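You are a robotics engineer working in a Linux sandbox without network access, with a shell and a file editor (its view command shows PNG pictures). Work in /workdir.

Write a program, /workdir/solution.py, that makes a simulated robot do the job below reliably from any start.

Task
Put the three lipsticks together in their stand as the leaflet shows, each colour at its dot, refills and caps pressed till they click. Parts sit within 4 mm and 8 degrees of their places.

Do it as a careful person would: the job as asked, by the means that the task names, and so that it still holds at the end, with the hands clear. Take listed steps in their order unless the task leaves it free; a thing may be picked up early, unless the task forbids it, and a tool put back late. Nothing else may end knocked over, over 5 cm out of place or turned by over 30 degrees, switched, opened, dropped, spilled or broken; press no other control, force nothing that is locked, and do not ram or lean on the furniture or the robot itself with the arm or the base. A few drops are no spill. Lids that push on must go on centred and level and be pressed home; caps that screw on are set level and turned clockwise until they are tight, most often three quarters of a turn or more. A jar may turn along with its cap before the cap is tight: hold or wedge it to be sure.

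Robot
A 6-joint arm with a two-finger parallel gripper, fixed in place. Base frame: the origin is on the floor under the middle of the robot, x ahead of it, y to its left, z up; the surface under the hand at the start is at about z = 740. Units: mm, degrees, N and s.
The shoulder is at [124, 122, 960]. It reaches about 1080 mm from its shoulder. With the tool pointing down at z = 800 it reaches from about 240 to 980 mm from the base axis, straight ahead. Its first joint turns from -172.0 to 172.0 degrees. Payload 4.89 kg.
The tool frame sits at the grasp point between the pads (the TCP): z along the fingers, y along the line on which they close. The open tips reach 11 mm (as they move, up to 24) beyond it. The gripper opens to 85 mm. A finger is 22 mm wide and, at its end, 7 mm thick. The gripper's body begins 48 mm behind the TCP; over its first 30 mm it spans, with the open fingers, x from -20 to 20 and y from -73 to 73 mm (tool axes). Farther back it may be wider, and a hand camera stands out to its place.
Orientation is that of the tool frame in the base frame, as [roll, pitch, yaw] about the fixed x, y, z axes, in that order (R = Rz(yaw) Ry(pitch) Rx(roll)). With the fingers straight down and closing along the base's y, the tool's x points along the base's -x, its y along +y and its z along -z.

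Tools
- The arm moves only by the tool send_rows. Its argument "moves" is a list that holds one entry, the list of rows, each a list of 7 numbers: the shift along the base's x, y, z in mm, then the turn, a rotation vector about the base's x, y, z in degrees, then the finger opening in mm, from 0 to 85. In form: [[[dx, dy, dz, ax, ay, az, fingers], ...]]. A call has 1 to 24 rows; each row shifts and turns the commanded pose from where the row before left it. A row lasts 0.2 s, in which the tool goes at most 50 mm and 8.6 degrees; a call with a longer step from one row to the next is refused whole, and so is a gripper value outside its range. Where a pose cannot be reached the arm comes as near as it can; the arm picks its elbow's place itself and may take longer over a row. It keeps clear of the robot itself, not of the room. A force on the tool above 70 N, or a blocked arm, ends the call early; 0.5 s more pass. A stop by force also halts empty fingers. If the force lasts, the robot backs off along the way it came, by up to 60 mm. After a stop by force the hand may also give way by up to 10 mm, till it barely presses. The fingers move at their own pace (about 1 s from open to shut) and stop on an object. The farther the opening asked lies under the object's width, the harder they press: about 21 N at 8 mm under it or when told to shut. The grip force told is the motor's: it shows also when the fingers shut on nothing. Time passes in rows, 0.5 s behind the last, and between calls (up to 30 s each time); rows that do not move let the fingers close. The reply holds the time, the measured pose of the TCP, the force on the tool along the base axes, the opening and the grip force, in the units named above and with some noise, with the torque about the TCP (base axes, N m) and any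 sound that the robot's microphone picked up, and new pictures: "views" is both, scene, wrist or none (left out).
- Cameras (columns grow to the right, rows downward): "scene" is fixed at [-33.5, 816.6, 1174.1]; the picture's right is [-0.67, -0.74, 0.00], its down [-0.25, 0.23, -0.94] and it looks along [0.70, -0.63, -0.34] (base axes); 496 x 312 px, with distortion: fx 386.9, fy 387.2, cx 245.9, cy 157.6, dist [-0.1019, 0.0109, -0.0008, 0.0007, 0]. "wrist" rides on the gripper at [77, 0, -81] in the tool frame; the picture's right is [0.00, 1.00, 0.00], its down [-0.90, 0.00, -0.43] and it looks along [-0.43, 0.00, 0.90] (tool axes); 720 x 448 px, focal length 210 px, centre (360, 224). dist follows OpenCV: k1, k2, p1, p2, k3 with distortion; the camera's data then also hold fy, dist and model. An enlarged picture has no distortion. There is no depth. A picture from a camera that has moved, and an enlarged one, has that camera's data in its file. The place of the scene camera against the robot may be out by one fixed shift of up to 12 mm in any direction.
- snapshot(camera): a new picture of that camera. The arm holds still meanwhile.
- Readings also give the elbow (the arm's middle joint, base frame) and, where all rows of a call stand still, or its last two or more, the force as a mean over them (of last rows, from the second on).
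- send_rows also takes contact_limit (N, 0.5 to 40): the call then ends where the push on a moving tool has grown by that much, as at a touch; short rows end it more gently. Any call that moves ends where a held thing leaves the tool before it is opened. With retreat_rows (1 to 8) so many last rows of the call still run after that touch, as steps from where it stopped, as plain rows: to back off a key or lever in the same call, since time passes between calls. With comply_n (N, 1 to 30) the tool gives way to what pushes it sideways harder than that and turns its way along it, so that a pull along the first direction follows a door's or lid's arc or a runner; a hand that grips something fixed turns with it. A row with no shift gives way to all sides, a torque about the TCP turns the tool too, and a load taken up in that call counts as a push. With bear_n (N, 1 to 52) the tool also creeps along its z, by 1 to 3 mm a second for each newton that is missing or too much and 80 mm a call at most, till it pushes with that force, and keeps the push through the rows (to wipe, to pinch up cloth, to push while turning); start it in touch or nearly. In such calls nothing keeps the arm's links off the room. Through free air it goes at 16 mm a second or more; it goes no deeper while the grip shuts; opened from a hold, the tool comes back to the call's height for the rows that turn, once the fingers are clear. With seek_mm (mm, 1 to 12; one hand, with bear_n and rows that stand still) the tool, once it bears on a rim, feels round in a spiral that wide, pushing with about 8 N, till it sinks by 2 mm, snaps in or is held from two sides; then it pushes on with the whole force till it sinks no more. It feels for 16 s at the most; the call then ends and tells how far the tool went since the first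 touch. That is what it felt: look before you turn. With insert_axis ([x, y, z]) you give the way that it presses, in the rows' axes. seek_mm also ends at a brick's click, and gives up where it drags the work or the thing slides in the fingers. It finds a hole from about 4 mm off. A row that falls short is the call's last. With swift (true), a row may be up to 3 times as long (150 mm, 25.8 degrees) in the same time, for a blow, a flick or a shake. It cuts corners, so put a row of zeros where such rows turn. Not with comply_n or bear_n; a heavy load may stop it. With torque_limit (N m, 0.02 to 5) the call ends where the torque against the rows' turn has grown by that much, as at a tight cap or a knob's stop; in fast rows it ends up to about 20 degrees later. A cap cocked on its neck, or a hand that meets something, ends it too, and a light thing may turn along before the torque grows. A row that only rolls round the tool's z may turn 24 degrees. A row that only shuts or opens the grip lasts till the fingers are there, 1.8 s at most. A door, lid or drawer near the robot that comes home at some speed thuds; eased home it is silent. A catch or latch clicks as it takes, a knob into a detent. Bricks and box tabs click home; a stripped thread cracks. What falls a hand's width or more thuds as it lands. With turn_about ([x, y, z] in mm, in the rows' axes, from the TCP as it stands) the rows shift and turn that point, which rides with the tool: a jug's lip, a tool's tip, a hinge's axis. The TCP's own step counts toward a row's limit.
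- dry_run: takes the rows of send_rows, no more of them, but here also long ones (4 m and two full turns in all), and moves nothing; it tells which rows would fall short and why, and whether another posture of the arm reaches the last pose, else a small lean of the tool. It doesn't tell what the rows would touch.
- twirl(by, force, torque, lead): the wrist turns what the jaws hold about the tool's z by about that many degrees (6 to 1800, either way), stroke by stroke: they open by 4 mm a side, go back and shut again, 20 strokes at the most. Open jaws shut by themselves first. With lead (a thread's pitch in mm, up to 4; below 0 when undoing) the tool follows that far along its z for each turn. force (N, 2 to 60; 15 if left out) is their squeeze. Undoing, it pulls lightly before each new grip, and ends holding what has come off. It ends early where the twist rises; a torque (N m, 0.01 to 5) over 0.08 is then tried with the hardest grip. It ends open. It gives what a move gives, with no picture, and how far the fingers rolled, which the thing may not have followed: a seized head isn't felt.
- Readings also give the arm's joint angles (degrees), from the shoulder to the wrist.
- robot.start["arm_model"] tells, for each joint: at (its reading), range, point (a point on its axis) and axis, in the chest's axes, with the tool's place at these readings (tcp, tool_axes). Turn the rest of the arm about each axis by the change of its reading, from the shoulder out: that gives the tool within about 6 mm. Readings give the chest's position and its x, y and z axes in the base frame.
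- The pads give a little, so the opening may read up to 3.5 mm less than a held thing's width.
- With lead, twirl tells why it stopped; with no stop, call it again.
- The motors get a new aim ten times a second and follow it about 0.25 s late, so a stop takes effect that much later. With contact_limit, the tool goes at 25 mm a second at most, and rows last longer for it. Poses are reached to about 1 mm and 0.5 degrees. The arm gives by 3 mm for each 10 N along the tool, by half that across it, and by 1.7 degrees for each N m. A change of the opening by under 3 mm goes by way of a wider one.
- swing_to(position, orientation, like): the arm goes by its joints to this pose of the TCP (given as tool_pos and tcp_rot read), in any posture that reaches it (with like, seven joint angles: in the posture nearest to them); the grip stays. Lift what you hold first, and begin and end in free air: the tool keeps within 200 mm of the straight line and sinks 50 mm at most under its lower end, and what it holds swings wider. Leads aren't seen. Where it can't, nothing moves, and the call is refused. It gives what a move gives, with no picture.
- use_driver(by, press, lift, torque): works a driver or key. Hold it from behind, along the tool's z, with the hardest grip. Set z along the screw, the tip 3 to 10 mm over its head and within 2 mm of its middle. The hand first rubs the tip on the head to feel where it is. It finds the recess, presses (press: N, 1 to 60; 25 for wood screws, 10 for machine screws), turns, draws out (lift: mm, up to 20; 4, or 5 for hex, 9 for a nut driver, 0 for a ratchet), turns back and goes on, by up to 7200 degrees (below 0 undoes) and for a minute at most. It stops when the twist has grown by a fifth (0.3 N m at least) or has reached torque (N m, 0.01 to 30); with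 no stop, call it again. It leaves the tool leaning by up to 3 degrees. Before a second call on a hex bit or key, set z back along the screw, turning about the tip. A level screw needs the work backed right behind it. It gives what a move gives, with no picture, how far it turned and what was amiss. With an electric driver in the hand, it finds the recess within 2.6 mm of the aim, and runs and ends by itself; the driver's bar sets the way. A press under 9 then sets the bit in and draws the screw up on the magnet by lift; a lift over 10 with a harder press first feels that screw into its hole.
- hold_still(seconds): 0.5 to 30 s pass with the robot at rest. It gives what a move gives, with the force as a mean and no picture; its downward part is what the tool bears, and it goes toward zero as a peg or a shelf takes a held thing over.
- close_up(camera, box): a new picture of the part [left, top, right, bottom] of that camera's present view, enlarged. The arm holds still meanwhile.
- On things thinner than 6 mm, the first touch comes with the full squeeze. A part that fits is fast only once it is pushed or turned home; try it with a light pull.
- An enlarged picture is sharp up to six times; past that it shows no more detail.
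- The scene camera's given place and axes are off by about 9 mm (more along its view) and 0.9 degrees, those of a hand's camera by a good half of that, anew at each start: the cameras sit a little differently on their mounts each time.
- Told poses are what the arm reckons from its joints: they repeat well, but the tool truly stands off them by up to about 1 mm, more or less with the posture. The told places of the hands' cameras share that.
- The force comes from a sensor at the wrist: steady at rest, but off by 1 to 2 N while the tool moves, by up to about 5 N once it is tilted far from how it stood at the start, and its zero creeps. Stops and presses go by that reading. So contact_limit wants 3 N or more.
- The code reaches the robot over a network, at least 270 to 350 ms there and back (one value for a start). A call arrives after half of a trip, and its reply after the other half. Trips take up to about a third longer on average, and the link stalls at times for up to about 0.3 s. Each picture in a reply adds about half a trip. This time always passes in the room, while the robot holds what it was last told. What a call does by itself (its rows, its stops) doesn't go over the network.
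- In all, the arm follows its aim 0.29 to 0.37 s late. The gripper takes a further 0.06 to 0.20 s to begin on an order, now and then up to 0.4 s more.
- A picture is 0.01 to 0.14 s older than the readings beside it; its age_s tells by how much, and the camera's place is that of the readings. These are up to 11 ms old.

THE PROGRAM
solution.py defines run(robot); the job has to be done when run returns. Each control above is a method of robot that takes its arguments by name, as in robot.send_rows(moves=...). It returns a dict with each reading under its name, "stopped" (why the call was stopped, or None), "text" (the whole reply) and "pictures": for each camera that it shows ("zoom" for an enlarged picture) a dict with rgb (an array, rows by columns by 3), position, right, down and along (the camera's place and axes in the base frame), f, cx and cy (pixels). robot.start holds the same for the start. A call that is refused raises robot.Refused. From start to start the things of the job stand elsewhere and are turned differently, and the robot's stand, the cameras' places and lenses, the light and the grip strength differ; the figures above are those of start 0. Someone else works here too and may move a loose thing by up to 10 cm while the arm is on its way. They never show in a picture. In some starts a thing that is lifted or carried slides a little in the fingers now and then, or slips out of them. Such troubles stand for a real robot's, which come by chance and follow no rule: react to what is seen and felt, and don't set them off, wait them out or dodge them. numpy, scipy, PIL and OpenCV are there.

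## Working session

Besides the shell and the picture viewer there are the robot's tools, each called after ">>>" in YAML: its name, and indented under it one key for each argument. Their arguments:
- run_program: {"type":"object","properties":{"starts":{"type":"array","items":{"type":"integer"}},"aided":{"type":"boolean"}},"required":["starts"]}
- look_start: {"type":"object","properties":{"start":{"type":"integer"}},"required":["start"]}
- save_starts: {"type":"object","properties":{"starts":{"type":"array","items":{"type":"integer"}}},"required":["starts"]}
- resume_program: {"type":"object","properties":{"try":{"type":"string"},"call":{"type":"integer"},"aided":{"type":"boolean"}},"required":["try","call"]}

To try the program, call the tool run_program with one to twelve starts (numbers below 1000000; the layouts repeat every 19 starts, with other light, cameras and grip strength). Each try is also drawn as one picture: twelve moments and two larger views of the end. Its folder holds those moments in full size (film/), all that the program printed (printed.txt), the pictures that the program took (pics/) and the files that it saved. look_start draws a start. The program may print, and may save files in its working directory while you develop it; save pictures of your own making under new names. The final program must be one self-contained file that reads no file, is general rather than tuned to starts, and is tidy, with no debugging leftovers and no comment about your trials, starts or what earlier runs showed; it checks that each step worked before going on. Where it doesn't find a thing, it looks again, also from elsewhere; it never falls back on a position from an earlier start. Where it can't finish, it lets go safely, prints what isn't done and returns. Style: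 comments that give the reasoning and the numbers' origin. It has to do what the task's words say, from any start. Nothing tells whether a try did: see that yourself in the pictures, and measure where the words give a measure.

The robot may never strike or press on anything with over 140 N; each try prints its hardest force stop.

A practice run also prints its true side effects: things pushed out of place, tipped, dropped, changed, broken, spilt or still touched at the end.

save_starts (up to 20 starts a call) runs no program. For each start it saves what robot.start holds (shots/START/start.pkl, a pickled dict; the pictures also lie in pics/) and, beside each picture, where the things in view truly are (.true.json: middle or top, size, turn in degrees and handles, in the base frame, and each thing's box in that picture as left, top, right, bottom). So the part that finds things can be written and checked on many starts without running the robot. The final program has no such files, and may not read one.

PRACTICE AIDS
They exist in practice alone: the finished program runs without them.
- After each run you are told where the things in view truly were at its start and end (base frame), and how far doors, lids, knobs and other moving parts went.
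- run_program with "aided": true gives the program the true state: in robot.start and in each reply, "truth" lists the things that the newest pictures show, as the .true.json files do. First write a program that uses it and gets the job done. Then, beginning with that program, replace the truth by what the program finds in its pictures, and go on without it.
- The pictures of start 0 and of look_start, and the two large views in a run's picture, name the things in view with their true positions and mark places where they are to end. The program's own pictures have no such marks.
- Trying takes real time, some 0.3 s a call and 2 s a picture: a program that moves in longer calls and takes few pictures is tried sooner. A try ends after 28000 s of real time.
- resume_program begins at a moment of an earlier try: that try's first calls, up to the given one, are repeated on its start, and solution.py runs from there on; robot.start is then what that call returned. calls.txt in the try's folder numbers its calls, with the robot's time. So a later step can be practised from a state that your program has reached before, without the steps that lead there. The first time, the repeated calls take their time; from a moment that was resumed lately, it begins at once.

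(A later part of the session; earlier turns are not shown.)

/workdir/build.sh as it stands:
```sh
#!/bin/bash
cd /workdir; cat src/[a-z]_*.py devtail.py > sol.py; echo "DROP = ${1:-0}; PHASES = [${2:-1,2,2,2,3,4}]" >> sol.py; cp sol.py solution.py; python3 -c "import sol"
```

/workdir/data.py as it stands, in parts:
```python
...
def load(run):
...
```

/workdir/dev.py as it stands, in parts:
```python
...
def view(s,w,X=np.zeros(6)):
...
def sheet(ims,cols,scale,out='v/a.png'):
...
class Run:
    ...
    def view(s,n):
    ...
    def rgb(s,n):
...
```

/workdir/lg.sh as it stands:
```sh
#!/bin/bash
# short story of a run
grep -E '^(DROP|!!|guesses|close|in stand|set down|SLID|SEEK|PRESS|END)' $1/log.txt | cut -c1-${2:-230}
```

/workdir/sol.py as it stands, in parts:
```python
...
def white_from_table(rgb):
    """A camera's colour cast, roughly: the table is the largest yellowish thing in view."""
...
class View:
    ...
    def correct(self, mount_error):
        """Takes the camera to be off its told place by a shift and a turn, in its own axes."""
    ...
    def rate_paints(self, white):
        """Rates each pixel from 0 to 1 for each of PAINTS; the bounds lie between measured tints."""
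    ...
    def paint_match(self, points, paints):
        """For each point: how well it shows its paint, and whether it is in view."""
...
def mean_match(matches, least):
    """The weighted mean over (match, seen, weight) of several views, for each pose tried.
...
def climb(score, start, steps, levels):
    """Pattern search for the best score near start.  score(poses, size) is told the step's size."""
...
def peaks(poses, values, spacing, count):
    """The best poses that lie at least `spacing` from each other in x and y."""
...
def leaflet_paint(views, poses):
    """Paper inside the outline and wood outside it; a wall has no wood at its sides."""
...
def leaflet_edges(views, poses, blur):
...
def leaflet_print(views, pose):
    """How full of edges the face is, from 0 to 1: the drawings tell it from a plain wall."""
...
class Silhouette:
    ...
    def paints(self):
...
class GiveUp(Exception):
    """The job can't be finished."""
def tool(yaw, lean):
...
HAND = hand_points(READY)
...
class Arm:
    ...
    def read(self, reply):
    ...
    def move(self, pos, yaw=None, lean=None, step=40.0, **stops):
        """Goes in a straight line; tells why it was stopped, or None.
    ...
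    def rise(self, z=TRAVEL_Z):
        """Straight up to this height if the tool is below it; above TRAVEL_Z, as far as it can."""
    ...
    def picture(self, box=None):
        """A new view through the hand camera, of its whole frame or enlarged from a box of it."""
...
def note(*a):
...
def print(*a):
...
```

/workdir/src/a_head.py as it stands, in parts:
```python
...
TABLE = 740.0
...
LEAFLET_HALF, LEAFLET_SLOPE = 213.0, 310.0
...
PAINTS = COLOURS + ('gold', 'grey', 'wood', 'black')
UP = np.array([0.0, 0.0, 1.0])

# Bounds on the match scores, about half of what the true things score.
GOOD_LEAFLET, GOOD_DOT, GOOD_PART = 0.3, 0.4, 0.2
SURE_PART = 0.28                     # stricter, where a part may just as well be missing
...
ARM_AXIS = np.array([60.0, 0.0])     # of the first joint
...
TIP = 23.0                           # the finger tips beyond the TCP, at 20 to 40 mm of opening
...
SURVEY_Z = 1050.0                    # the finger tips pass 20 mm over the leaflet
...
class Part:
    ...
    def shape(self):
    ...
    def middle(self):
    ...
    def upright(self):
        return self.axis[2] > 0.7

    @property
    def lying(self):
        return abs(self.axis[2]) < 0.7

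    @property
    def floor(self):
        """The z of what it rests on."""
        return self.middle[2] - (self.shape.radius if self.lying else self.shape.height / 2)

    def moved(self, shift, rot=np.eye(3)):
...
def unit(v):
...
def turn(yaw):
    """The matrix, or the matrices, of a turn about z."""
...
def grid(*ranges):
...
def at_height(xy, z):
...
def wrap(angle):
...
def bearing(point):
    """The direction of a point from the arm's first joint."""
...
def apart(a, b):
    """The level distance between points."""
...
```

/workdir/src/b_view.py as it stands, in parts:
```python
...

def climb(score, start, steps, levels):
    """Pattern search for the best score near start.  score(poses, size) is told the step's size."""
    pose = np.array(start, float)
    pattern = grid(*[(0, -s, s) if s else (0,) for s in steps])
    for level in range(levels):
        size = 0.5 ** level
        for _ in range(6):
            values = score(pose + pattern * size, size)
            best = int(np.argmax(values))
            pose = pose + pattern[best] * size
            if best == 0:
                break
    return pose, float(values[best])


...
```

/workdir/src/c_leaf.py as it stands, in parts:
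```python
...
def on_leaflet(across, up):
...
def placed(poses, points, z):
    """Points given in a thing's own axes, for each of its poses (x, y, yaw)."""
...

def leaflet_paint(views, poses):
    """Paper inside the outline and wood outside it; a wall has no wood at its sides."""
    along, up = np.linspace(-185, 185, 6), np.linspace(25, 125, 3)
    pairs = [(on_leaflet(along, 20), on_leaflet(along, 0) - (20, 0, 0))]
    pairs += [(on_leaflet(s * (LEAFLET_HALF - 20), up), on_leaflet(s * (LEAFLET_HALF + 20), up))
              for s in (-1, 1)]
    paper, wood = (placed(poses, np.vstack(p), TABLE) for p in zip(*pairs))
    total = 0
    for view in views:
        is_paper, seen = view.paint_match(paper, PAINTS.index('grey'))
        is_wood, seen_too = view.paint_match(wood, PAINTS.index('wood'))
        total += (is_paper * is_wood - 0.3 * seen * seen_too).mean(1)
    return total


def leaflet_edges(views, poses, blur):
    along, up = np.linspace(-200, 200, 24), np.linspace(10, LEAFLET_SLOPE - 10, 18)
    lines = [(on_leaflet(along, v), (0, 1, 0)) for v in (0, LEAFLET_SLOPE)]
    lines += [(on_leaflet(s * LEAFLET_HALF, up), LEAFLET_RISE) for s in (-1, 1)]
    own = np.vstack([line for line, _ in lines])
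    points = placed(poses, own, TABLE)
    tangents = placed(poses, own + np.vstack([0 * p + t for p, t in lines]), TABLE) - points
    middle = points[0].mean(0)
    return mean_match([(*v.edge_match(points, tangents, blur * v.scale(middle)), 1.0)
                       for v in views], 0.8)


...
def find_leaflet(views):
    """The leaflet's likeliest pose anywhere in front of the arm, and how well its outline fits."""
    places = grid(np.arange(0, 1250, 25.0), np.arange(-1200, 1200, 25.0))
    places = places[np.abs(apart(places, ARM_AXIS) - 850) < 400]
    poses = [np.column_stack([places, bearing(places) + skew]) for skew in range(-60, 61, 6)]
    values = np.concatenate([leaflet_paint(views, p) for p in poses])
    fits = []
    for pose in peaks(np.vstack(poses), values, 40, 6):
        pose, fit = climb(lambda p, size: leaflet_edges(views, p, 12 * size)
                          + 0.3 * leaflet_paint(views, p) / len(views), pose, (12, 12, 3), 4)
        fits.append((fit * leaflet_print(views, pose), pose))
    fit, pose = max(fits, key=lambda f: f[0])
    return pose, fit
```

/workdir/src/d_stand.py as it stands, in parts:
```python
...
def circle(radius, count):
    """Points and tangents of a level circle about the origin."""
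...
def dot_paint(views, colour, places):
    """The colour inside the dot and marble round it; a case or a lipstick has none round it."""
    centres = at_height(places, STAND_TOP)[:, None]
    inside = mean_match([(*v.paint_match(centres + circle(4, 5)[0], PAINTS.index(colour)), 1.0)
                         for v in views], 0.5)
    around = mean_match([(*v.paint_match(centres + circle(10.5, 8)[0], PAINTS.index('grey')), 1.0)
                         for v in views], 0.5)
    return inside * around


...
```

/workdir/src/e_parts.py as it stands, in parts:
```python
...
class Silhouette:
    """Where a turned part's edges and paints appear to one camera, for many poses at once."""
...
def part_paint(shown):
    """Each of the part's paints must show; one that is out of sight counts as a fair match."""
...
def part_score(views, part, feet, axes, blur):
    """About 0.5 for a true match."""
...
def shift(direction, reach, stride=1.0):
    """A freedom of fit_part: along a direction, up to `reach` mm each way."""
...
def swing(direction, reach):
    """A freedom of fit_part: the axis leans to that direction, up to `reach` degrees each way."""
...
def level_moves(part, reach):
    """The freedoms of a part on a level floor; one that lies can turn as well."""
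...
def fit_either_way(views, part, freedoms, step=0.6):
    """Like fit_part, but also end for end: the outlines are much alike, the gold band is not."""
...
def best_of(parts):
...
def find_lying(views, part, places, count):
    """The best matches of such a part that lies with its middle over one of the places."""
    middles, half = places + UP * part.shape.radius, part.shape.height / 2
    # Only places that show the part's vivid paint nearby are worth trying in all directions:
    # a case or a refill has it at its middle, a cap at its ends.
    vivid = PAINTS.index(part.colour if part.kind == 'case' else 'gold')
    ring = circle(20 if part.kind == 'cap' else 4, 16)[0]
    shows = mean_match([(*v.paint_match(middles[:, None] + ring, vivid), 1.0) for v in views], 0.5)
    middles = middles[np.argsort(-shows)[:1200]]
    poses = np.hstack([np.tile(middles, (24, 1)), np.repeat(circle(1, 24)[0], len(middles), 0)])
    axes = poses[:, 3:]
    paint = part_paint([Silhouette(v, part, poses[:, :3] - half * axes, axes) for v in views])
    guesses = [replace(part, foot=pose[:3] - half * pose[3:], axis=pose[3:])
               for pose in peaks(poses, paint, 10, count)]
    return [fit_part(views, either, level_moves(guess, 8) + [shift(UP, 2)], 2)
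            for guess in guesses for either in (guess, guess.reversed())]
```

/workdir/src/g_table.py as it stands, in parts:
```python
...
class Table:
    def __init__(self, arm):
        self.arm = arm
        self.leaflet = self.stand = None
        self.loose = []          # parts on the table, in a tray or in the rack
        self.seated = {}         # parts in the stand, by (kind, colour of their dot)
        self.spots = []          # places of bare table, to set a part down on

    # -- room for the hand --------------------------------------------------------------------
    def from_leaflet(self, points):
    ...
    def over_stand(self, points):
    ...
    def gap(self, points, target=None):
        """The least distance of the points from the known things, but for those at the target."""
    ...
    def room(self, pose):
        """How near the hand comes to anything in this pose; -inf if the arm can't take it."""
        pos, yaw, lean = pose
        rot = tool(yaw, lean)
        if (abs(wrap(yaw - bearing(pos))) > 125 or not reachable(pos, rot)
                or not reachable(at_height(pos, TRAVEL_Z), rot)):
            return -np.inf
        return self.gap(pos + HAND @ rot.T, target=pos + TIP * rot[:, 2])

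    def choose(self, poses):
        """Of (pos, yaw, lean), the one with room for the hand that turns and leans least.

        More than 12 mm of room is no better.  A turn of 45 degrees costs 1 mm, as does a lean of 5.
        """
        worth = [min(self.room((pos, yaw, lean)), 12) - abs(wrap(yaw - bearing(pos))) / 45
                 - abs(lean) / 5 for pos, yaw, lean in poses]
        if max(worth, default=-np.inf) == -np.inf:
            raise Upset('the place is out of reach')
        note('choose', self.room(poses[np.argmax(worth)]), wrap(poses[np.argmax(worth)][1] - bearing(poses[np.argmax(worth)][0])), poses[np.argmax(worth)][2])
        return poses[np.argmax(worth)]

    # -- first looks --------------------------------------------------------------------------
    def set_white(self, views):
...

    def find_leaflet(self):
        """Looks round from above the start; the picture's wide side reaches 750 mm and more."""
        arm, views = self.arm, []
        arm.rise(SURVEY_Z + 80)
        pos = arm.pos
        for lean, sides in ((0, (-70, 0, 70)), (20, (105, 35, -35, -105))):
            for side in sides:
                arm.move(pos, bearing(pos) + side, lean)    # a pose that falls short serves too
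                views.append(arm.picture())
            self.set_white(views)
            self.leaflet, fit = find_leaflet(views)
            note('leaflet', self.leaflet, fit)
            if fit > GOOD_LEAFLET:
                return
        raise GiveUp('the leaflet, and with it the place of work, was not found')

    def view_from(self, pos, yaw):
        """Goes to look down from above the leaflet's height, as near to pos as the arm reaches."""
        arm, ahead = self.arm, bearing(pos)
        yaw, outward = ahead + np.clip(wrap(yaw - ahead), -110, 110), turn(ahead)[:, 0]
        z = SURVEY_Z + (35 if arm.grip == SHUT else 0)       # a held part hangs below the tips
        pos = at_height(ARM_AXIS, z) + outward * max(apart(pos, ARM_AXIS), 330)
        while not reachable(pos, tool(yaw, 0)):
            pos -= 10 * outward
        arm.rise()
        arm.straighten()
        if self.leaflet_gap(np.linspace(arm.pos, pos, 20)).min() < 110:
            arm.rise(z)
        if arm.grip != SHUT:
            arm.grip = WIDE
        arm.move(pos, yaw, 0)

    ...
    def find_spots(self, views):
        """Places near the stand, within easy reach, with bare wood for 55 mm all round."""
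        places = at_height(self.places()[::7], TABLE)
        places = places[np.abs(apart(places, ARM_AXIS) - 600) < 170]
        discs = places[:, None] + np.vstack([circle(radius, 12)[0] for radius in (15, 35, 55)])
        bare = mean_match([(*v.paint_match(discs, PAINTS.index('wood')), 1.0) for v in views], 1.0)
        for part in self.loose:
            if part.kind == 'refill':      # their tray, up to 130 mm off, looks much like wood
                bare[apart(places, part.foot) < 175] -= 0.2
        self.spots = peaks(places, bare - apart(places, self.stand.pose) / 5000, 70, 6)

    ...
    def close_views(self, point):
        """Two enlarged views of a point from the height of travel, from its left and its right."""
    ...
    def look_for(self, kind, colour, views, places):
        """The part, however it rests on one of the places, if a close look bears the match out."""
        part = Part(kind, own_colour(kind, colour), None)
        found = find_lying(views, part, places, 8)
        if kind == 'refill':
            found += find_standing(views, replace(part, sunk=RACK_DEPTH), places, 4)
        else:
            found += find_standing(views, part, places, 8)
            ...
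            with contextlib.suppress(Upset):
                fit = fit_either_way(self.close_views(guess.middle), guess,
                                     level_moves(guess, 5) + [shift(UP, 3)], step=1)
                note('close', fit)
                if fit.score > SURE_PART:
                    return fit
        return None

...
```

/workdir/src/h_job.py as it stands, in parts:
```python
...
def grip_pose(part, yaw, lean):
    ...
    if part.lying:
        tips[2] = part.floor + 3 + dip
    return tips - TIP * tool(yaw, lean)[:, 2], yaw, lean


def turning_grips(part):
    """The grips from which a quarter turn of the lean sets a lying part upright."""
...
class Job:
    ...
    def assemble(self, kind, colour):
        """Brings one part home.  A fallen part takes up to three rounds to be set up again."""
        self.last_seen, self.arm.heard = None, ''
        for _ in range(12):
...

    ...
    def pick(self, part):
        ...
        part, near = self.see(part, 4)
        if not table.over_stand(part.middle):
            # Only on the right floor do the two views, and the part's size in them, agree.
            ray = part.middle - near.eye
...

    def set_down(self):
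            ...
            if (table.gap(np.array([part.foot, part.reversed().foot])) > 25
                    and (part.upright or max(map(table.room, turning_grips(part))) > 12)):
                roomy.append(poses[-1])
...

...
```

```bash
cd /workdir; cat > t3.py <<'E'
from dev import *
import sys
for s,g in ((46,(765,255,8)),(43,(860,380,8))):
    r=Run(f'runs/021_start{s}'); V=[r.view(n) for n in r.shots]
    P=np.array(g)+grid(np.arange(-100,101,10.),np.arange(-150,151,10.),np.arange(-30,31,3.))
    val=np.concatenate([leaflet_edges(V,p,12) for p in np.array_split(P,10)])
    pose,fit=climb(lambda p,size: leaflet_edges(V,p,12*size),P[np.argmax(val)],(6,6,2),3)
    print(s,pose,fit,'print',leaflet_print(V,pose),'paint',[round(float(leaflet_paint([v],pose[None])[0]),2) for v in V], 'edges',[round(float(leaflet_edges([v],pose[None],3)[0]),2) for v in V])
    places = grid(np.arange(0, 1250, 25.0), np.arange(-1200, 1200, 25.0))
    places = places[np.abs(apart(places, ARM_AXIS) - 850) < 400]
    poses = [np.column_stack([places, bearing(places) + skew]) for skew in range(-60, 61, 6)]
    values = np.concatenate([leaflet_paint(V, p) for p in poses])
    for p in peaks(np.vstack(poses), values, 40, 6): print('  ',p,leaflet_paint(V,p[None]))
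    if s==46:
        ims=[]
        for v in (V[0],V[5],V[6]):
            ims+=[v.rgb,np.uint8(255*np.dstack([v.paints[...,5],v.paints[...,4],v.paints[...,4]]))]
        sheet(ims,2,0.9)
E
python3 t3.py
```

```text
46 [766.5 266.5  -2. ] 0.5029218342219206 print 1.0 paint [0.1, 0.26, 0.0, 0.0, 0.0, 0.29, 0.3] edges [0.14, 0.37, 0.0, 0.0, 0.0, 0.41, 0.34]
   [500.   900.    87.95] [1.66]
   [575.   900.    90.22] [1.49]
   [650.   900.    86.75] [1.46]
   [400.  900.   87.3] [1.41]
   [450.   900.    90.57] [1.36]
   [725.   900.    89.54] [1.28]
43 [834.  383.   -2.5] 0.31719867132593693 print 0.1725289098561104 paint [0.0, 0.18, 0.0, 0.0, 0.0, 0.0, 0.0] edges [0.04, 0.28, 0.0, 0.0, 0.0, 0.0, 0.0]
   [275.   950.   101.25] [0.91]
   [ 225.   1025.     62.86] [0.86]
   [475.  950.   84.4] [0.85]
   [425.   950.    86.98] [0.63]
   [225.   975.    80.39] [0.61]
   [375.   950.    89.66] [0.59]
```

View /workdir/v/a.png

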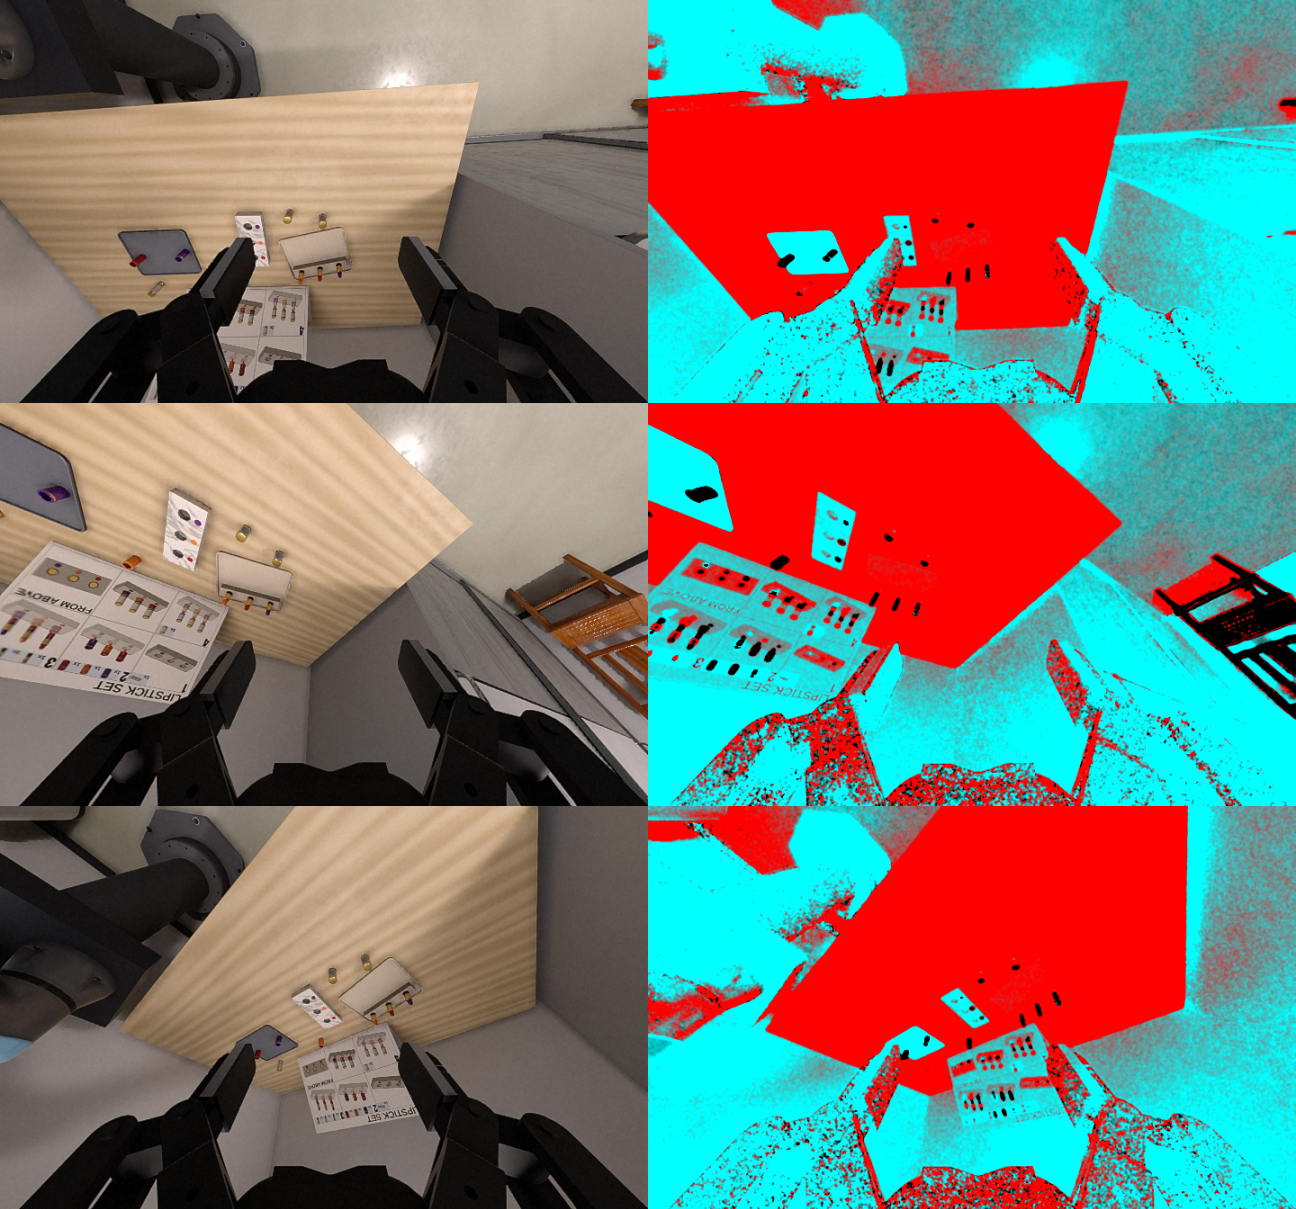

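```bash
cd /workdir; cp -r src src_v3; python3 - <<'E'
import re
p='src/c_leaf.py'; s=open(p).read()
a=s.index('def leaflet_paint'); b=s.index('def leaflet_edges')
s=s[:a]+'''def leaflet_paint(views, poses):
    """Paper inside the outline and wood outside it, at the foot and at the sides alike.

    The table's own edge against a wall or the floor has no wood at its sides.
    """
    along, up = np.linspace(-185, 185, 6), np.linspace(25, 125, 3)
    foot = on_leaflet(along, 20), on_leaflet(along, 0) - (20, 0, 0)
    sides = [on_leaflet(*grid((-half, half), up).T) for half in LEAFLET_HALF + np.array([-20, 20])]
    shares = []
    for paper, wood in (foot, sides):
        paper, wood, matches = placed(poses, paper, TABLE), placed(poses, wood, TABLE), []
        for view in views:
            is_paper, seen = view.paint_match(paper, PAINTS.index('grey'))
            is_wood, seen_too = view.paint_match(wood, PAINTS.index('wood'))
            matches.append((is_paper * is_wood, seen * seen_too, 1.0))
        shares.append(mean_match(matches, 1.0))
    return np.sqrt(shares[0] * shares[1])


'''+s[b:]
s=s.replace("+ 0.3 * leaflet_paint(views, p) / len(views), pose","+ 0.2 * leaflet_paint(views, p), pose").replace("values, 40, 6)","values, 40, 10)")
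open(p,'w').write(s)
E
./build.sh; cat > t3.py <<'E'
from dev import *
import sys,re
for path in sorted(glob.glob('runs/0[12]*_start*')):
    if path<'runs/016' or not os.path.exists(path+'/shots.pkl'): continue
    try: r=Run(path)
    except Exception as e: print(path,e); continue
    V=[r.view(n) for n in list(r.shots)[:3]]
    w=white_from_table(np.vstack([v.rgb for v in V]))
    for v in V: v.correct(np.zeros(6)); v.rate_paints(w)
    t=time.time(); pose,fit=find_leaflet(V)
    print(path,pose,'%.2f'%fit,'paint %.2f'%leaflet_paint(V,pose[None])[0],'err',pose-r.d['leaflet'],'db %.0f'%(bearing(pose)-bearing(np.array(r.shots[list(r.shots)[0]]['pos']))),'%.1fs'%(time.time()-t))
E
python3 t3.py
```

```text
runs/016_start22 [754.5  -44.     9.36] 0.74 paint 0.92 err [-3.  3.  0.] db 23 1.3s
runs/016_start23 [802.5 298.  -11.9] 0.63 paint 0.71 err [ 3.5 -6.   0.7] db -46 1.3s
runs/016_start24 [797.   379.5   -2.38] 0.67 paint 0.91 err [-6.   7.5  0. ] db 24 1.3s
runs/016_start25 [334.   739.5   85.54] 0.71 paint 0.84 err [35.5   4.   -0.48] db 15 1.6s
runs/016_start26 [ 754.5  -286.5     0.13] 0.81 paint 0.88 err [-1.5  -1.    0.54] db 5 1.5s
runs/016_start27 [760.   269.    -1.46] 0.63 paint 0.90 err [ 7.   -1.5   0.43] db -20 1.4s
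runs/018_start28 [734.5  210.     5.85] 0.66 paint 0.94 err [ -5.   -11.    -1.69] db -22 1.3s
runs/018_start29 [619.5  641.    54.03] 0.63 paint 1.00 err [ 6.   -4.5   0.38] db -6 1.4s
runs/018_start30 [749.5  356.    -0.02] 0.61 paint 0.94 err [-8.   -1.5  -0.67] db 30 1.2s
runs/018_start31 [818.   345.5    7.69] 0.75 paint 0.97 err [12.    1.5  -0.75] db 4 1.2s
runs/018_start32 [799.5  209.5    2.72] 0.90 paint 0.84 err [1.   0.5  0.35] db -35 1.5s
runs/018_start33 [853.   -20.5    8.31] 0.66 paint 0.91 err [-3.   -4.5  -0.38] db 11 1.3s
runs/018_start34 [726.5  217.5   -4.18] 0.80 paint 0.88 err [-9.    3.   -0.38] db -45 1.3s
runs/018_start35 [770.5  240.5   -1.87] 0.68 paint 0.82 err [-0.5  -0.5  -0.04] db -48 1.3s
runs/018_start36 [728.5  420.5    4.85] 0.65 paint 0.94 err [ 3.   -4.5  -0.75] db -8 1.5s
runs/018_start37 [744.   248.5    6.79] 0.70 paint 0.89 err [-9.   -3.    0.38] db -35 1.3s
runs/020_start38 [797.5  338.     0.27] 0.56 paint 0.99 err [-8.5  -1.5  -0.29] db 9 1.3s
runs/020_start39 [748.5  183.    -1.44] 0.68 paint 0.98 err [-3.   -2.5   0.45] db 3 1.4s
runs/020_start41 [762.5  -49.5    9.75] 0.78 paint 0.97 err [5.   2.   0.77] db 12 1.4s
runs/020_start42 [796.   307.5  -13.24] 0.71 paint 0.92 err [-5.   -0.5  -0.76] db -13 1.3s
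runs/021_start40 [267.5 766.5  96.5] 0.51 paint 0.67 err [ -4.5  -10.     0.63] db 43 1.3s
runs/021_start43 [648.   234.   -13.65] 0.30 paint 0.47 err [ 384.   -723.   -104.55] db -59 1.3s
runs/021_start44 [325.  737.   85.3] 0.75 paint 0.79 err [-4.5   6.   -0.75] db 45 1.3s
runs/021_start45 [ 755.5  -277.5    -0.22] 0.60 paint 0.96 err [-1.5   7.    0.23] db 19 1.4s
runs/021_start46 [763.   266.5   -1.73] 0.66 paint 0.64 err [ 348.5  -630.5   -92.15] db -46 1.2s
runs/021_start47 [733.   221.     7.75] 0.63 paint 0.95 err [-7.    2.    0.31] db 8 1.4s
```

```bash
cd /workdir; for s in 44 45; do ./lg.sh runs/021_start$s 200 | tail -12; done; python3 -c "
from dev import *
ims=[]
for s in (44,45):
    r=Run(f'runs/021_start{s}')
    L=open(r.path+'/log.txt').read().split('\n'); i=max(k for k,l in enumerate(L) if l.startswith('DROP'))
    ns=[int(l.split()[0][1:]) for l in L[i:] if l.startswith('  #') and 'clos' in l]
    print(s,[(t['name'],t['centre'],t['tilt']) for t in r.shots[ns[0]]['truth'] if 'case' in t['name'] or 'stand' in t['name'] or 'rack' in t['name']])
    ims+=[r.rgb(n) for n in ns[:3]]
print([t for t in r.shots[list(r.shots)[4]]['truth'] if 'rack' in t['name'] or 'tray' in t['name']])
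sheet(ims,3,0.7)
"
```

```text
close <purple case [486.53 450.37 770.62] [-0.78  0.63  0.  ] s=0.11>
guesses <purple case [460.58 463.08 795.25] [ 0.  0. -1.] s=0.18> <purple case [475.79 475.27 751.38]  s=0.11>
close <purple case [460.52 463.51 795.19] [ 0.  0. -1.] s=0.19>
close <purple case [480.29 477.02 756.25]  s=0.06>
guesses <purple case [461.49 463.75 794.12] [ 0.  0. -1.] s=0.33>
close <purple case [459.86 464.44 795.25] [ 0.  0. -1.] s=0.18>
guesses <purple case [461.14 463.25 796.5 ] [ 0.  0. -1.] s=0.26> <purple case [473.29 473.15 791.38] [ 0.  0. -1.] s=0.17> <purple case [ 49.49 683.58 750.5 ] [-1.    0.05  0.  ] s=0.14> <purple case
close <purple case [460.51 463.62 795.12] [ 0.  0. -1.] s=0.18>
close <purple case [478.54 478.09 758.38]  s=0.05>
close <purple case [  9.52 678.41 746.81] [ 1.   -0.08  0.  ] s=0.01>
!! Not finished, as the purple case was not found.  Not in the stand: case (purple), case (orange), case (red), refill (purple), refill (orange), refill (red), cap (purple), cap (orange), cap (red).
END seated 0 clock 222.70 cpu 39.06
close <orange case [ 553.63 -348.7   756.12]  s=0.12>
close <orange case [ 554.48 -334.11  747.44]  s=0.13>
guesses <orange case [ 559.86 -312.25  775.62] [-0.19 -0.98  0.  ] s=0.18> <orange case [ 555.11 -330.75  777.5 ] [-0.3  -0.95  0.  ] s=0.15> <orange case [ 502.57 -320.42  802.38] [ 0.  0. -1.] s=0.1
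close <orange case [ 557.35 -312.64  774.06] [-0.07 -1.    0.  ] s=0.09>
close <orange case [ 557.93 -330.2   777.69] [-0.41 -0.91  0.  ] s=0.12>
close <orange case [ 504.64 -321.67  798.12] [ 0.  0. -1.] s=0.07>
guesses <orange case [ 553.2  -354.67  792.38] [ 0.  0. -1.] s=0.22> <orange case [ 694.62 -115.26  758.75] [0.7  0.71 0.  ] s=0.16> <orange case [ 737.16 -114.01  748.25] [0.01 1.   0.  ] s=0.15> <or
close <orange case [ 552.64 -354.35  788.62] [ 0.  0. -1.] s=0.12>
close <orange case [716.97 -94.83 759.62] [-0.76 -0.65  0.  ] s=0.01>
close <orange case [ 743.48 -119.13  744.75] [0. 1. 0.] s=0.01>
!! Not finished, as the orange case was not found.  Not in the stand: case (orange), case (red), refill (purple), refill (orange), refill (red), cap (purple), cap (orange), cap (red).
END seated 1 clock 326.70 cpu 49.41
44 [('lipstick stand', [469.0, 520.0, 752.0], 0), ('red lipstick case', [857.0, 593.0, 758.0], 0), ('orange lipstick case', [327.0, 528.0, 758.0], 0), ('purple lipstick case', [467.0, 470.0, 774.0], 51), ('lipstick case tray', [670.0, 582.0, 745.0], 0)]
45 [('lipstick stand', [499.0, -340.0, 752.0], 0), ('red lipstick case', [638.0, -268.0, 758.0], 0), ('orange lipstick case', [553.0, -346.0, 773.0], 49), ('purple lipstick case', [444.0, -335.0, 766.0], 0), ('lipstick case tray', [577.0, -573.0, 745.0], 0)]
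[{'name': 'refill tray', 'centre': [637.0, -76.0, 751.0], 'size': [200.0, 170.0, 22.0], 'yaw': -85.0, 'tilt': 0, 'foot_top_z': [740.0, 762.0]}, {'name': 'lipstick case tray', 'centre': [577.0, -573.0, 745.0], 'size': [200.0, 170.0, 10.0], 'yaw': -112.0, 'tilt': 0, 'foot_top_z': [740.0, 750.0]}]
```

View /workdir/v/a.png

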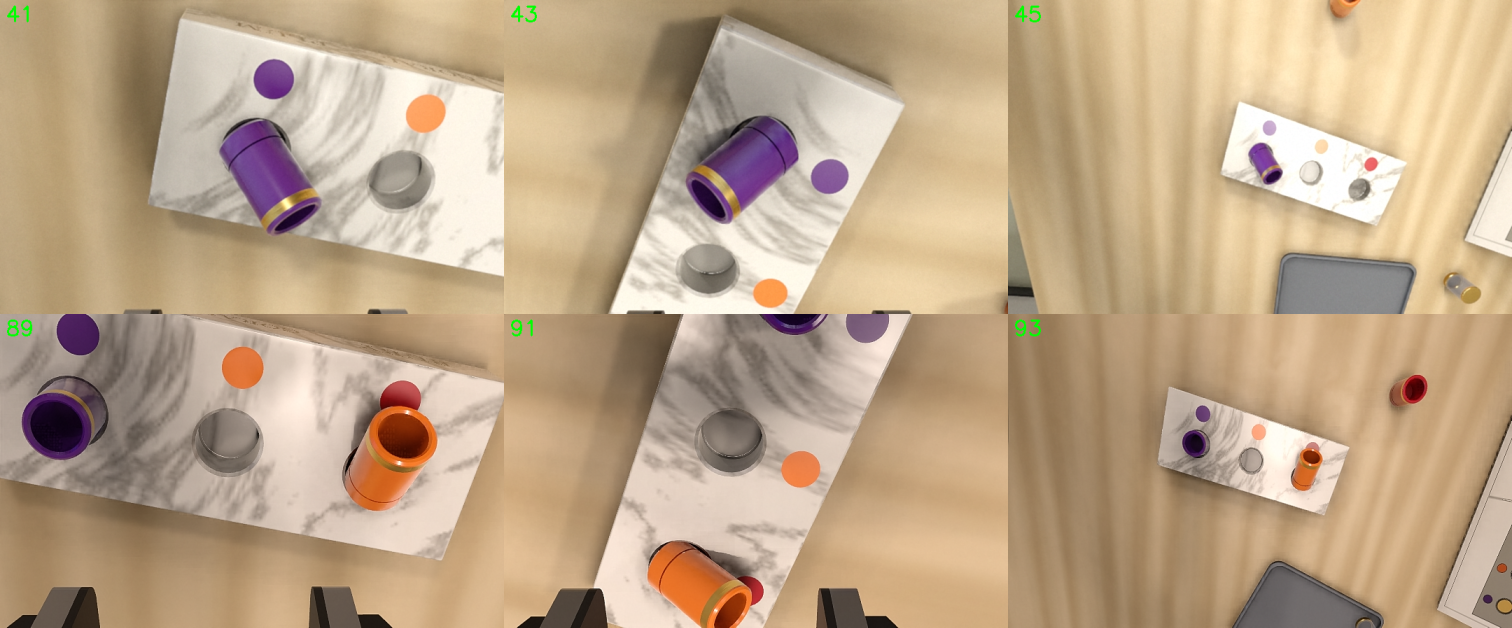

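```bash
cd /workdir; cat > ed.py <<'E'
def sub(path, old, new, n=1):
    p='src/'+path; s=open(p).read(); assert s.count(old)==n, (path, s.count(old), old[:60]); open(p,'w').write(s.replace(old,new))
E
python3 - <<'E'
from ed import sub
sub('a_head.py','''        return self.axis[2] > 0.7
''','''        return self.axis[2] > PLUMB
''')
sub('a_head.py','''        return abs(self.axis[2]) < 0.7

    @property
    def floor(self):
        """The z of what it rests on."""
        return self.middle[2] - (self.shape.radius if self.lying else self.shape.height / 2)
''','''        """Flat, or leaning on something."""
        return abs(self.axis[2]) < PLUMB

    @property
    def floor(self):
        """The z of its lowest point."""
        return (self.middle[2] - abs(self.axis[2]) * self.shape.height / 2
                - np.hypot(*self.axis[:2]) * self.shape.radius)
''')
sub('a_head.py','''UP = np.array([0.0, 0.0, 1.0])
''','''UP = np.array([0.0, 0.0, 1.0])
PLUMB = np.cos(np.radians(12))       # a part that leans less than this counts as standing
''')
sub('a_head.py','GOOD_LEAFLET, GOOD_DOT, GOOD_PART = 0.3, 0.4, 0.2','GOOD_LEAFLET, GOOD_DOT, GOOD_PART = 0.4, 0.4, 0.2')
open('src/e_parts.py','a').write('''

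def find_leaning(views, guess):
    """The best match of the part at any slant, with its middle within 17 mm of the guess's."""
    cube = grid(*[np.arange(-3.0, 4)] * 3)
    axes = unit(cube[np.abs(cube).max(1) == 3])            # all round, 10 to 18 degrees apart
    middles = guess.middle + grid(*[np.linspace(-17, 17, 11)] * 3)
    fits = []
    for axis in axes:
        feet = middles - axis * guess.shape.height / 2
        paint = part_paint([Silhouette(v, guess, feet, axis) for v in views])
        feet = feet[np.argsort(-paint)[:150]]
        scores = part_score(views, guess, feet, axis, 2.5)
        fits.append(replace(guess, foot=feet[np.argmax(scores)], axis=axis, score=scores.max()))
    refined = []
    for fit in sorted(fits, key=lambda fit: -fit.score)[:3]:
        across = np.linalg.svd(fit.axis[None])[2][1:]
        freedoms = [shift(way, 3) for way in np.eye(3)] + [swing(way, 11) for way in across]
        refined.append(fit_either_way(views, fit, freedoms, step=1.5))
    return best_of(refined)
''')
sub('g_table.py','''                fit = fit_either_way(self.close_views(guess.middle), guess,
                                     level_moves(guess, 5) + [shift(UP, 3)], step=1)
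                note('close', fit)
''','''                close = self.close_views(guess.middle)
                fit = fit_either_way(close, guess, level_moves(guess, 5) + [shift(UP, 3)], step=1)
                note('close', fit)
                if fit.score < SURE_PART:      # it may lean on a rim, or in the mouth of a hole
                    fit = find_leaning(close, replace(guess, sunk=0.0))
                    note('leaning', fit)
''')
sub('g_table.py','''        self.spots = []          # places of bare table, to set a part down on
''','''        self.spots = []          # places of bare table, to set a part down on
        self.tried = []          # the poses chosen so far for the present part
''')
sub('g_table.py','''        """How near the hand comes to anything in this pose; -inf if the arm can't take it."""''',
'''        """How near the hand comes to anything in this pose; -inf if the arm can't take it.

        More than 12 mm is no better.  Each earlier try of the pose takes 6 mm off, since
        something unknown may be in its way.
        """''')
sub('g_table.py','''        return self.gap(pos + HAND @ rot.T, target=pos + TIP * rot[:, 2])
''','''        tries = sum(np.linalg.norm(pos - old) < 10 and np.trace(rot.T @ tool(*angles)) > 2.9
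                    for old, *angles in self.tried)        # within 10 mm and 18 degrees
        return min(self.gap(pos + HAND @ rot.T, target=pos + TIP * rot[:, 2]), 12) - 6 * tries
''')
sub('g_table.py','''        More than 12 mm of room is no better.  A turn of 45 degrees costs 1 mm, as does a lean of 5.
        """
        worth = [min(self.room((pos, yaw, lean)), 12) - abs(wrap(yaw - bearing(pos))) / 45
                 - abs(lean) / 5 for pos, yaw, lean in poses]
''','''        A turn of 45 degrees costs as much as 1 mm of room, and so does a lean of 5.
        """
        worth = [self.room((pos, yaw, lean)) - abs(wrap(yaw - bearing(pos))) / 45 - abs(lean) / 5
                 for pos, yaw, lean in poses]
''')
sub('g_table.py','''        return poses[np.argmax(worth)]
''','''        self.tried.append(poses[np.argmax(worth)])
        return self.tried[-1]
''')
s=open('src/g_table.py').read(); a=s.index('    def find_leaflet(self)'); b=s.index('    def view_from')
s=s[:a]+'''    def find_leaflet(self):
        """Looks round from above the start, then from further places that have table under them.

        The hand turns to both sides, since the picture's wide side reaches 750 mm and more.
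        """
        arm, views = self.arm, []
        arm.rise(SURVEY_Z + 80)
        start = arm.pos
        for aside in (0, -40, 40, -80, 80):
            ahead, pos = bearing(start) + aside, start
            if aside:
                line = at_height(ARM_AXIS, TABLE) + np.outer(range(480, 640, 20), turn(ahead)[:, 0])
                if painted(views, line, 'wood', 1.0) < 0.7:
                    continue
                arm.move(start, bearing(start), 0)
                pos = at_height(line[0], start[2])
            for side in (-70, 0, 70):
                arm.move(pos, ahead + side, 0)        # a pose that falls short serves too
                views.append(arm.picture())
            self.set_white(views)
            self.leaflet, fit = max((find_leaflet(some) for some in (views, views[-3:])),
                                    key=lambda found: found[1])
            note('leaflet', self.leaflet, fit)
            if fit > GOOD_LEAFLET:
                return
        raise GiveUp('the leaflet, and with it the place of work, was not found')

'''+s[b:]
s=s.replace('''            self.leaflet, fit = max((find_leaflet(some) for some in (views, views[-3:])),
                                    key=lambda found: found[1])
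''','''            self.leaflet, fit = find_leaflet(views[-3:])
''')
open('src/g_table.py','w').write(s)
sub('b_view.py','''def climb(score''','''def painted(views, points, paint, least=0.5):
    """The share of the points that show this paint."""
    return mean_match([(*v.paint_match(points, PAINTS.index(paint)), 1.0) for v in views], least)


def climb(score''')
sub('d_stand.py','''    inside = mean_match([(*v.paint_match(centres + circle(4, 5)[0], PAINTS.index(colour)), 1.0)
                         for v in views], 0.5)
    around = mean_match([(*v.paint_match(centres + circle(10.5, 8)[0], PAINTS.index('grey')), 1.0)
                         for v in views], 0.5)
    return inside * around
''','''    return (painted(views, centres + circle(4, 5)[0], colour)
            * painted(views, centres + circle(10.5, 8)[0], 'grey'))
''')
sub('e_parts.py','''    vivid = PAINTS.index(part.colour if part.kind == 'case' else 'gold')
    ring = circle(20 if part.kind == 'cap' else 4, 16)[0]
    shows = mean_match([(*v.paint_match(middles[:, None] + ring, vivid), 1.0) for v in views], 0.5)
''','''    ring = circle(20 if part.kind == 'cap' else 4, 16)[0]
    shows = painted(views, middles[:, None] + ring, part.colour if part.kind == 'case' else 'gold')
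''')
sub('g_table.py','''mean_match([(*v.paint_match(discs, PAINTS.index('wood')), 1.0) for v in views], 1.0)''',"painted(views, discs, 'wood', 1.0)")
sub('h_job.py','tips[2] = part.floor + 3 + dip','tips[2] = part.middle[2] - part.shape.radius + 3 + dip')
sub('h_job.py',"self.last_seen, self.arm.heard = None, ''","self.last_seen, self.arm.heard, self.table.tried = None, '', []")
sub('h_job.py',"        if not table.over_stand(part.middle):\n","        if part.upright and not table.over_stand(part.middle):\n")
sub('h_job.py',"turning_grips(part))) > 12)):","turning_grips(part))) > 11)):")
E
sed -i 's/|close|/|close|leaning|/' lg.sh; ./build.sh; cat > t3.py <<'E'
from dev import *
import re
# every pair of close views that was taken for a guess in the drop runs: the free fit against the truth
for path in sorted(glob.glob('runs/02[01]_start*')):
    r=Run(path); L=open(path+'/log.txt').read().split('\n'); ns=[]; k=0
    for l in L:
        if l.startswith('  #') and 'clos' in l: ns.append(int(l.split()[0][1:]))
        if l.startswith('close') and k<5:
            k+=1
            m=re.match(r'close <(\w+) (\w+) \[(.*?)\] (\[(.*?)\])? ?s=(.*)>',l)
            g=Part(m[2],m[1],np.array(m[3].split(),float),unit(np.array(m[5].split(),float)) if m[5] else UP)
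            t=time.time(); f=find_leaning([r.view(n) for n in ns[-2:]],g)
            T=min(r.shots[ns[-1]]['truth'] or [dict(centre=[0,0,0],name='',tilt=0)],key=lambda t:np.linalg.norm(t['centre']-f.middle))
            print(path[-2:],m[1],m[2],'level',m[6],'free %.2f'%f.score,'tilt %.0f'%np.degrees(np.arccos(f.axis[2])),'|',T['name'],T['tilt'],np.round(f.middle-T['centre']),'%.0fs'%(time.time()-t),flush=True)
E
timeout 570 python3 t3.py
```

```text
Traceback (most recent call last):
  File "/workdir/t3.py", line 14, in <module>
    print(path[-2:],m[1],m[2],'level',m[6],'free %.2f'%f.score,'tilt %.0f'%np.degrees(np.arccos(f.axis[2])),'|',T['name'],T['tilt'],np.round(f.middle-T['centre']),'%.0fs'%(time.time()-t),flush=True)
    ~~~~~^^^^^^^^^^^^^^^^^^^^^^^^^^^^^^^^^^^^^^^^^^^^^^^^^^^^^^^^^^^^^^^^^^^^^^^^^^^^^^^^^^^^^^^^^^^^^^^^^^^^^^^^^^^^^^^^^^^^^^^^^^^^^^^^^^^^^^^^^^^^^^^^^^^^^^^^^^^^^^^^^^^^^^^^^^^^^^^^^^^^^^^^^^^^^
TypeError: print() got an unexpected keyword argument 'flush'
```

```bash
cd /workdir; sed -i 's/,flush=True//' t3.py; timeout 570 python3 -u t3.py
```

```text
38 purple case level 0.06> <purple case [593.42 253.26 769.44] [-0.92 -0.4   0.  ] s=0.05 free 0.13 tilt 156 | lipstick stand 0 [66.  8. 24.] 5s
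38 purple case level 0.07> <purple case [593.19 235.61 760.06] [-0.39  0.92  0.  ] s=0.05 free 0.13 tilt 160 | lipstick stand 0 [54. 10. 24.] 5s
38 purple case level 0.06> <purple case [586.04 243.59 759.38]  s=0.03 free 0.13 tilt 141 | lipstick stand 0 [50. -1. 19.] 5s
38 purple case level 0.40> <purple case [789.31 190.12 739.56]  s=0.32 free 0.40 tilt 180 | purple lipstick case 180 [ 0.  0. -1.] 5s
38 purple case level 0.27> <purple case [764.86 208.12 750.62] [-0.26 -0.97  0.  ] s=0.37 free 0.41 tilt 92 | purple lipstick case 91 [ 0.  0. -0.] 5s
39 purple case level 0.41> <purple case [577.84 156.41 799.88] [ 0.  0. -1.] s=0.25 free 0.41 tilt 3 | purple lipstick case 0 [-0. -0. -1.] 5s
39 red refill level 0.47> <red refill [634.01 411.11 812.  ] [ 0.  0. -1.] s=0.05 free 0.42 tilt 0 | red refill 0 [-1. -1.  1.] 6s
39 clear cap level 0.66> <clear cap [589.38 429.63 790.69] [ 0.  0. -1.] s=0.49 free 0.66 tilt 0 | clear cap 0 [-1. -0. -0.] 5s
39 clear cap level 0.53> <clear cap [621.92 248.34 750.94] [ 0.73 -0.69  0.  ] s=0.36 free 0.54 tilt 91 | clear cap 89 [-1. -0. -1.] 5s
41 orange case level 0.57> <orange case [ 419.59 -324.62  775.81] [ 0.  0. -1.] s=0.50 free 0.57 tilt 0 | orange lipstick case 0 [-0. -1. -0.] 4s
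42 purple refill level 0.49> <purple refill [756.97 405.02 750.66] [0.71 0.71 0.  ] s=0.06 free 0.49 tilt 92 | purple refill 90 [-1. -0.  1.] 5s
44 purple case level 0.18 free 0.42 tilt 51 | purple lipstick case 51 [ 1.  0. -1.] 4s
44 purple case level 0.03 free 0.49 tilt 52 | purple lipstick case 51 [ 0. -0. -1.] 5s
44 purple case level 0.11 free 0.46 tilt 51 | purple lipstick case 51 [ 1. -0. -1.] 5s
44 purple case level 0.19 free 0.42 tilt 52 | purple lipstick case 51 [ 1. -0. -1.] 5s
44 purple case level 0.06 free 0.50 tilt 52 | purple lipstick case 51 [ 1. -0. -1.] 5s
45 purple case level 0.38 free 0.38 tilt 11 | purple lipstick case 0 [-1. -3.  0.] 5s
45 orange case level 0.10 free 0.52 tilt 49 | orange lipstick case 49 [0. 0. 0.] 5s
45 orange case level 0.09 free 0.53 tilt 49 | orange lipstick case 49 [0. 0. 0.] 5s
45 orange case level 0.11 free 0.51 tilt 49 | orange lipstick case 49 [0. 0. 0.] 5s
45 orange case level 0.12 free 0.51 tilt 49 | orange lipstick case 49 [ 0.  0. -0.] 5s
47 purple refill level 0.44 free 0.44 tilt 90 | purple refill 90 [-0.  2. -4.] 6s
47 purple refill level 0.42 free 0.42 tilt 90 | purple refill 90 [-0.  2. -4.] 5s
47 purple refill level 0.43 free 0.43 tilt 90 | purple refill 90 [-0.  2. -4.] 6s
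47 purple refill level 0.44 free 0.44 tilt 90 | purple refill 90 [-0.  2. -4.] 6s
47 purple refill level 0.43 free 0.43 tilt 90 | purple refill 90 [-0.  2. -4.] 6s
```

```bash
cd /workdir; python3 - <<'E'
from ed import sub
sub('e_parts.py','''    return best_of(refined)
''','''    fit = best_of(refined)
    return fit if fit.lying else replace(fit, axis=np.round(fit.axis))
''')
E
./build.sh; python3 -c "
import json,glob,pickle,numpy as np
from sol import *
out=[]
for s in range(79):
    st=pickle.load(open(f'shots/{s}/start.pkl','rb'))
    T={}
    for f in glob.glob(f'shots/{s%19}/**/*.true.json',recursive=True):
        d=json.load(open(f)); d=d if isinstance(d,list) else d.get('things',d)
        for t in d: T[t['name']]=t
    S=[t for n,t in T.items() if 'stand' in n][0]
    p=np.array(st['tool_pos'])
    out.append((round(float(bearing(p)-bearing(np.array(S['centre'])))),s,round(float(apart(p,ARM_AXIS)))))
out.sort(); print(out[:8],out[-12:], min(o[2] for o in out), max(o[2] for o in out))
"
```

```text
[(-42, 50, 378), (-42, 72, 502), (-41, 19, 494), (-38, 0, 448), (-36, 30, 500), (-36, 60, 562), (-31, 40, 454), (-31, 53, 569)] [(45, 70, 596), (47, 23, 462), (48, 66, 500), (49, 20, 448), (49, 59, 463), (49, 68, 501), (51, 43, 451), (53, 21, 497), (53, 75, 583), (54, 6, 569), (58, 14, 492), (62, 64, 526)] 378 608
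```

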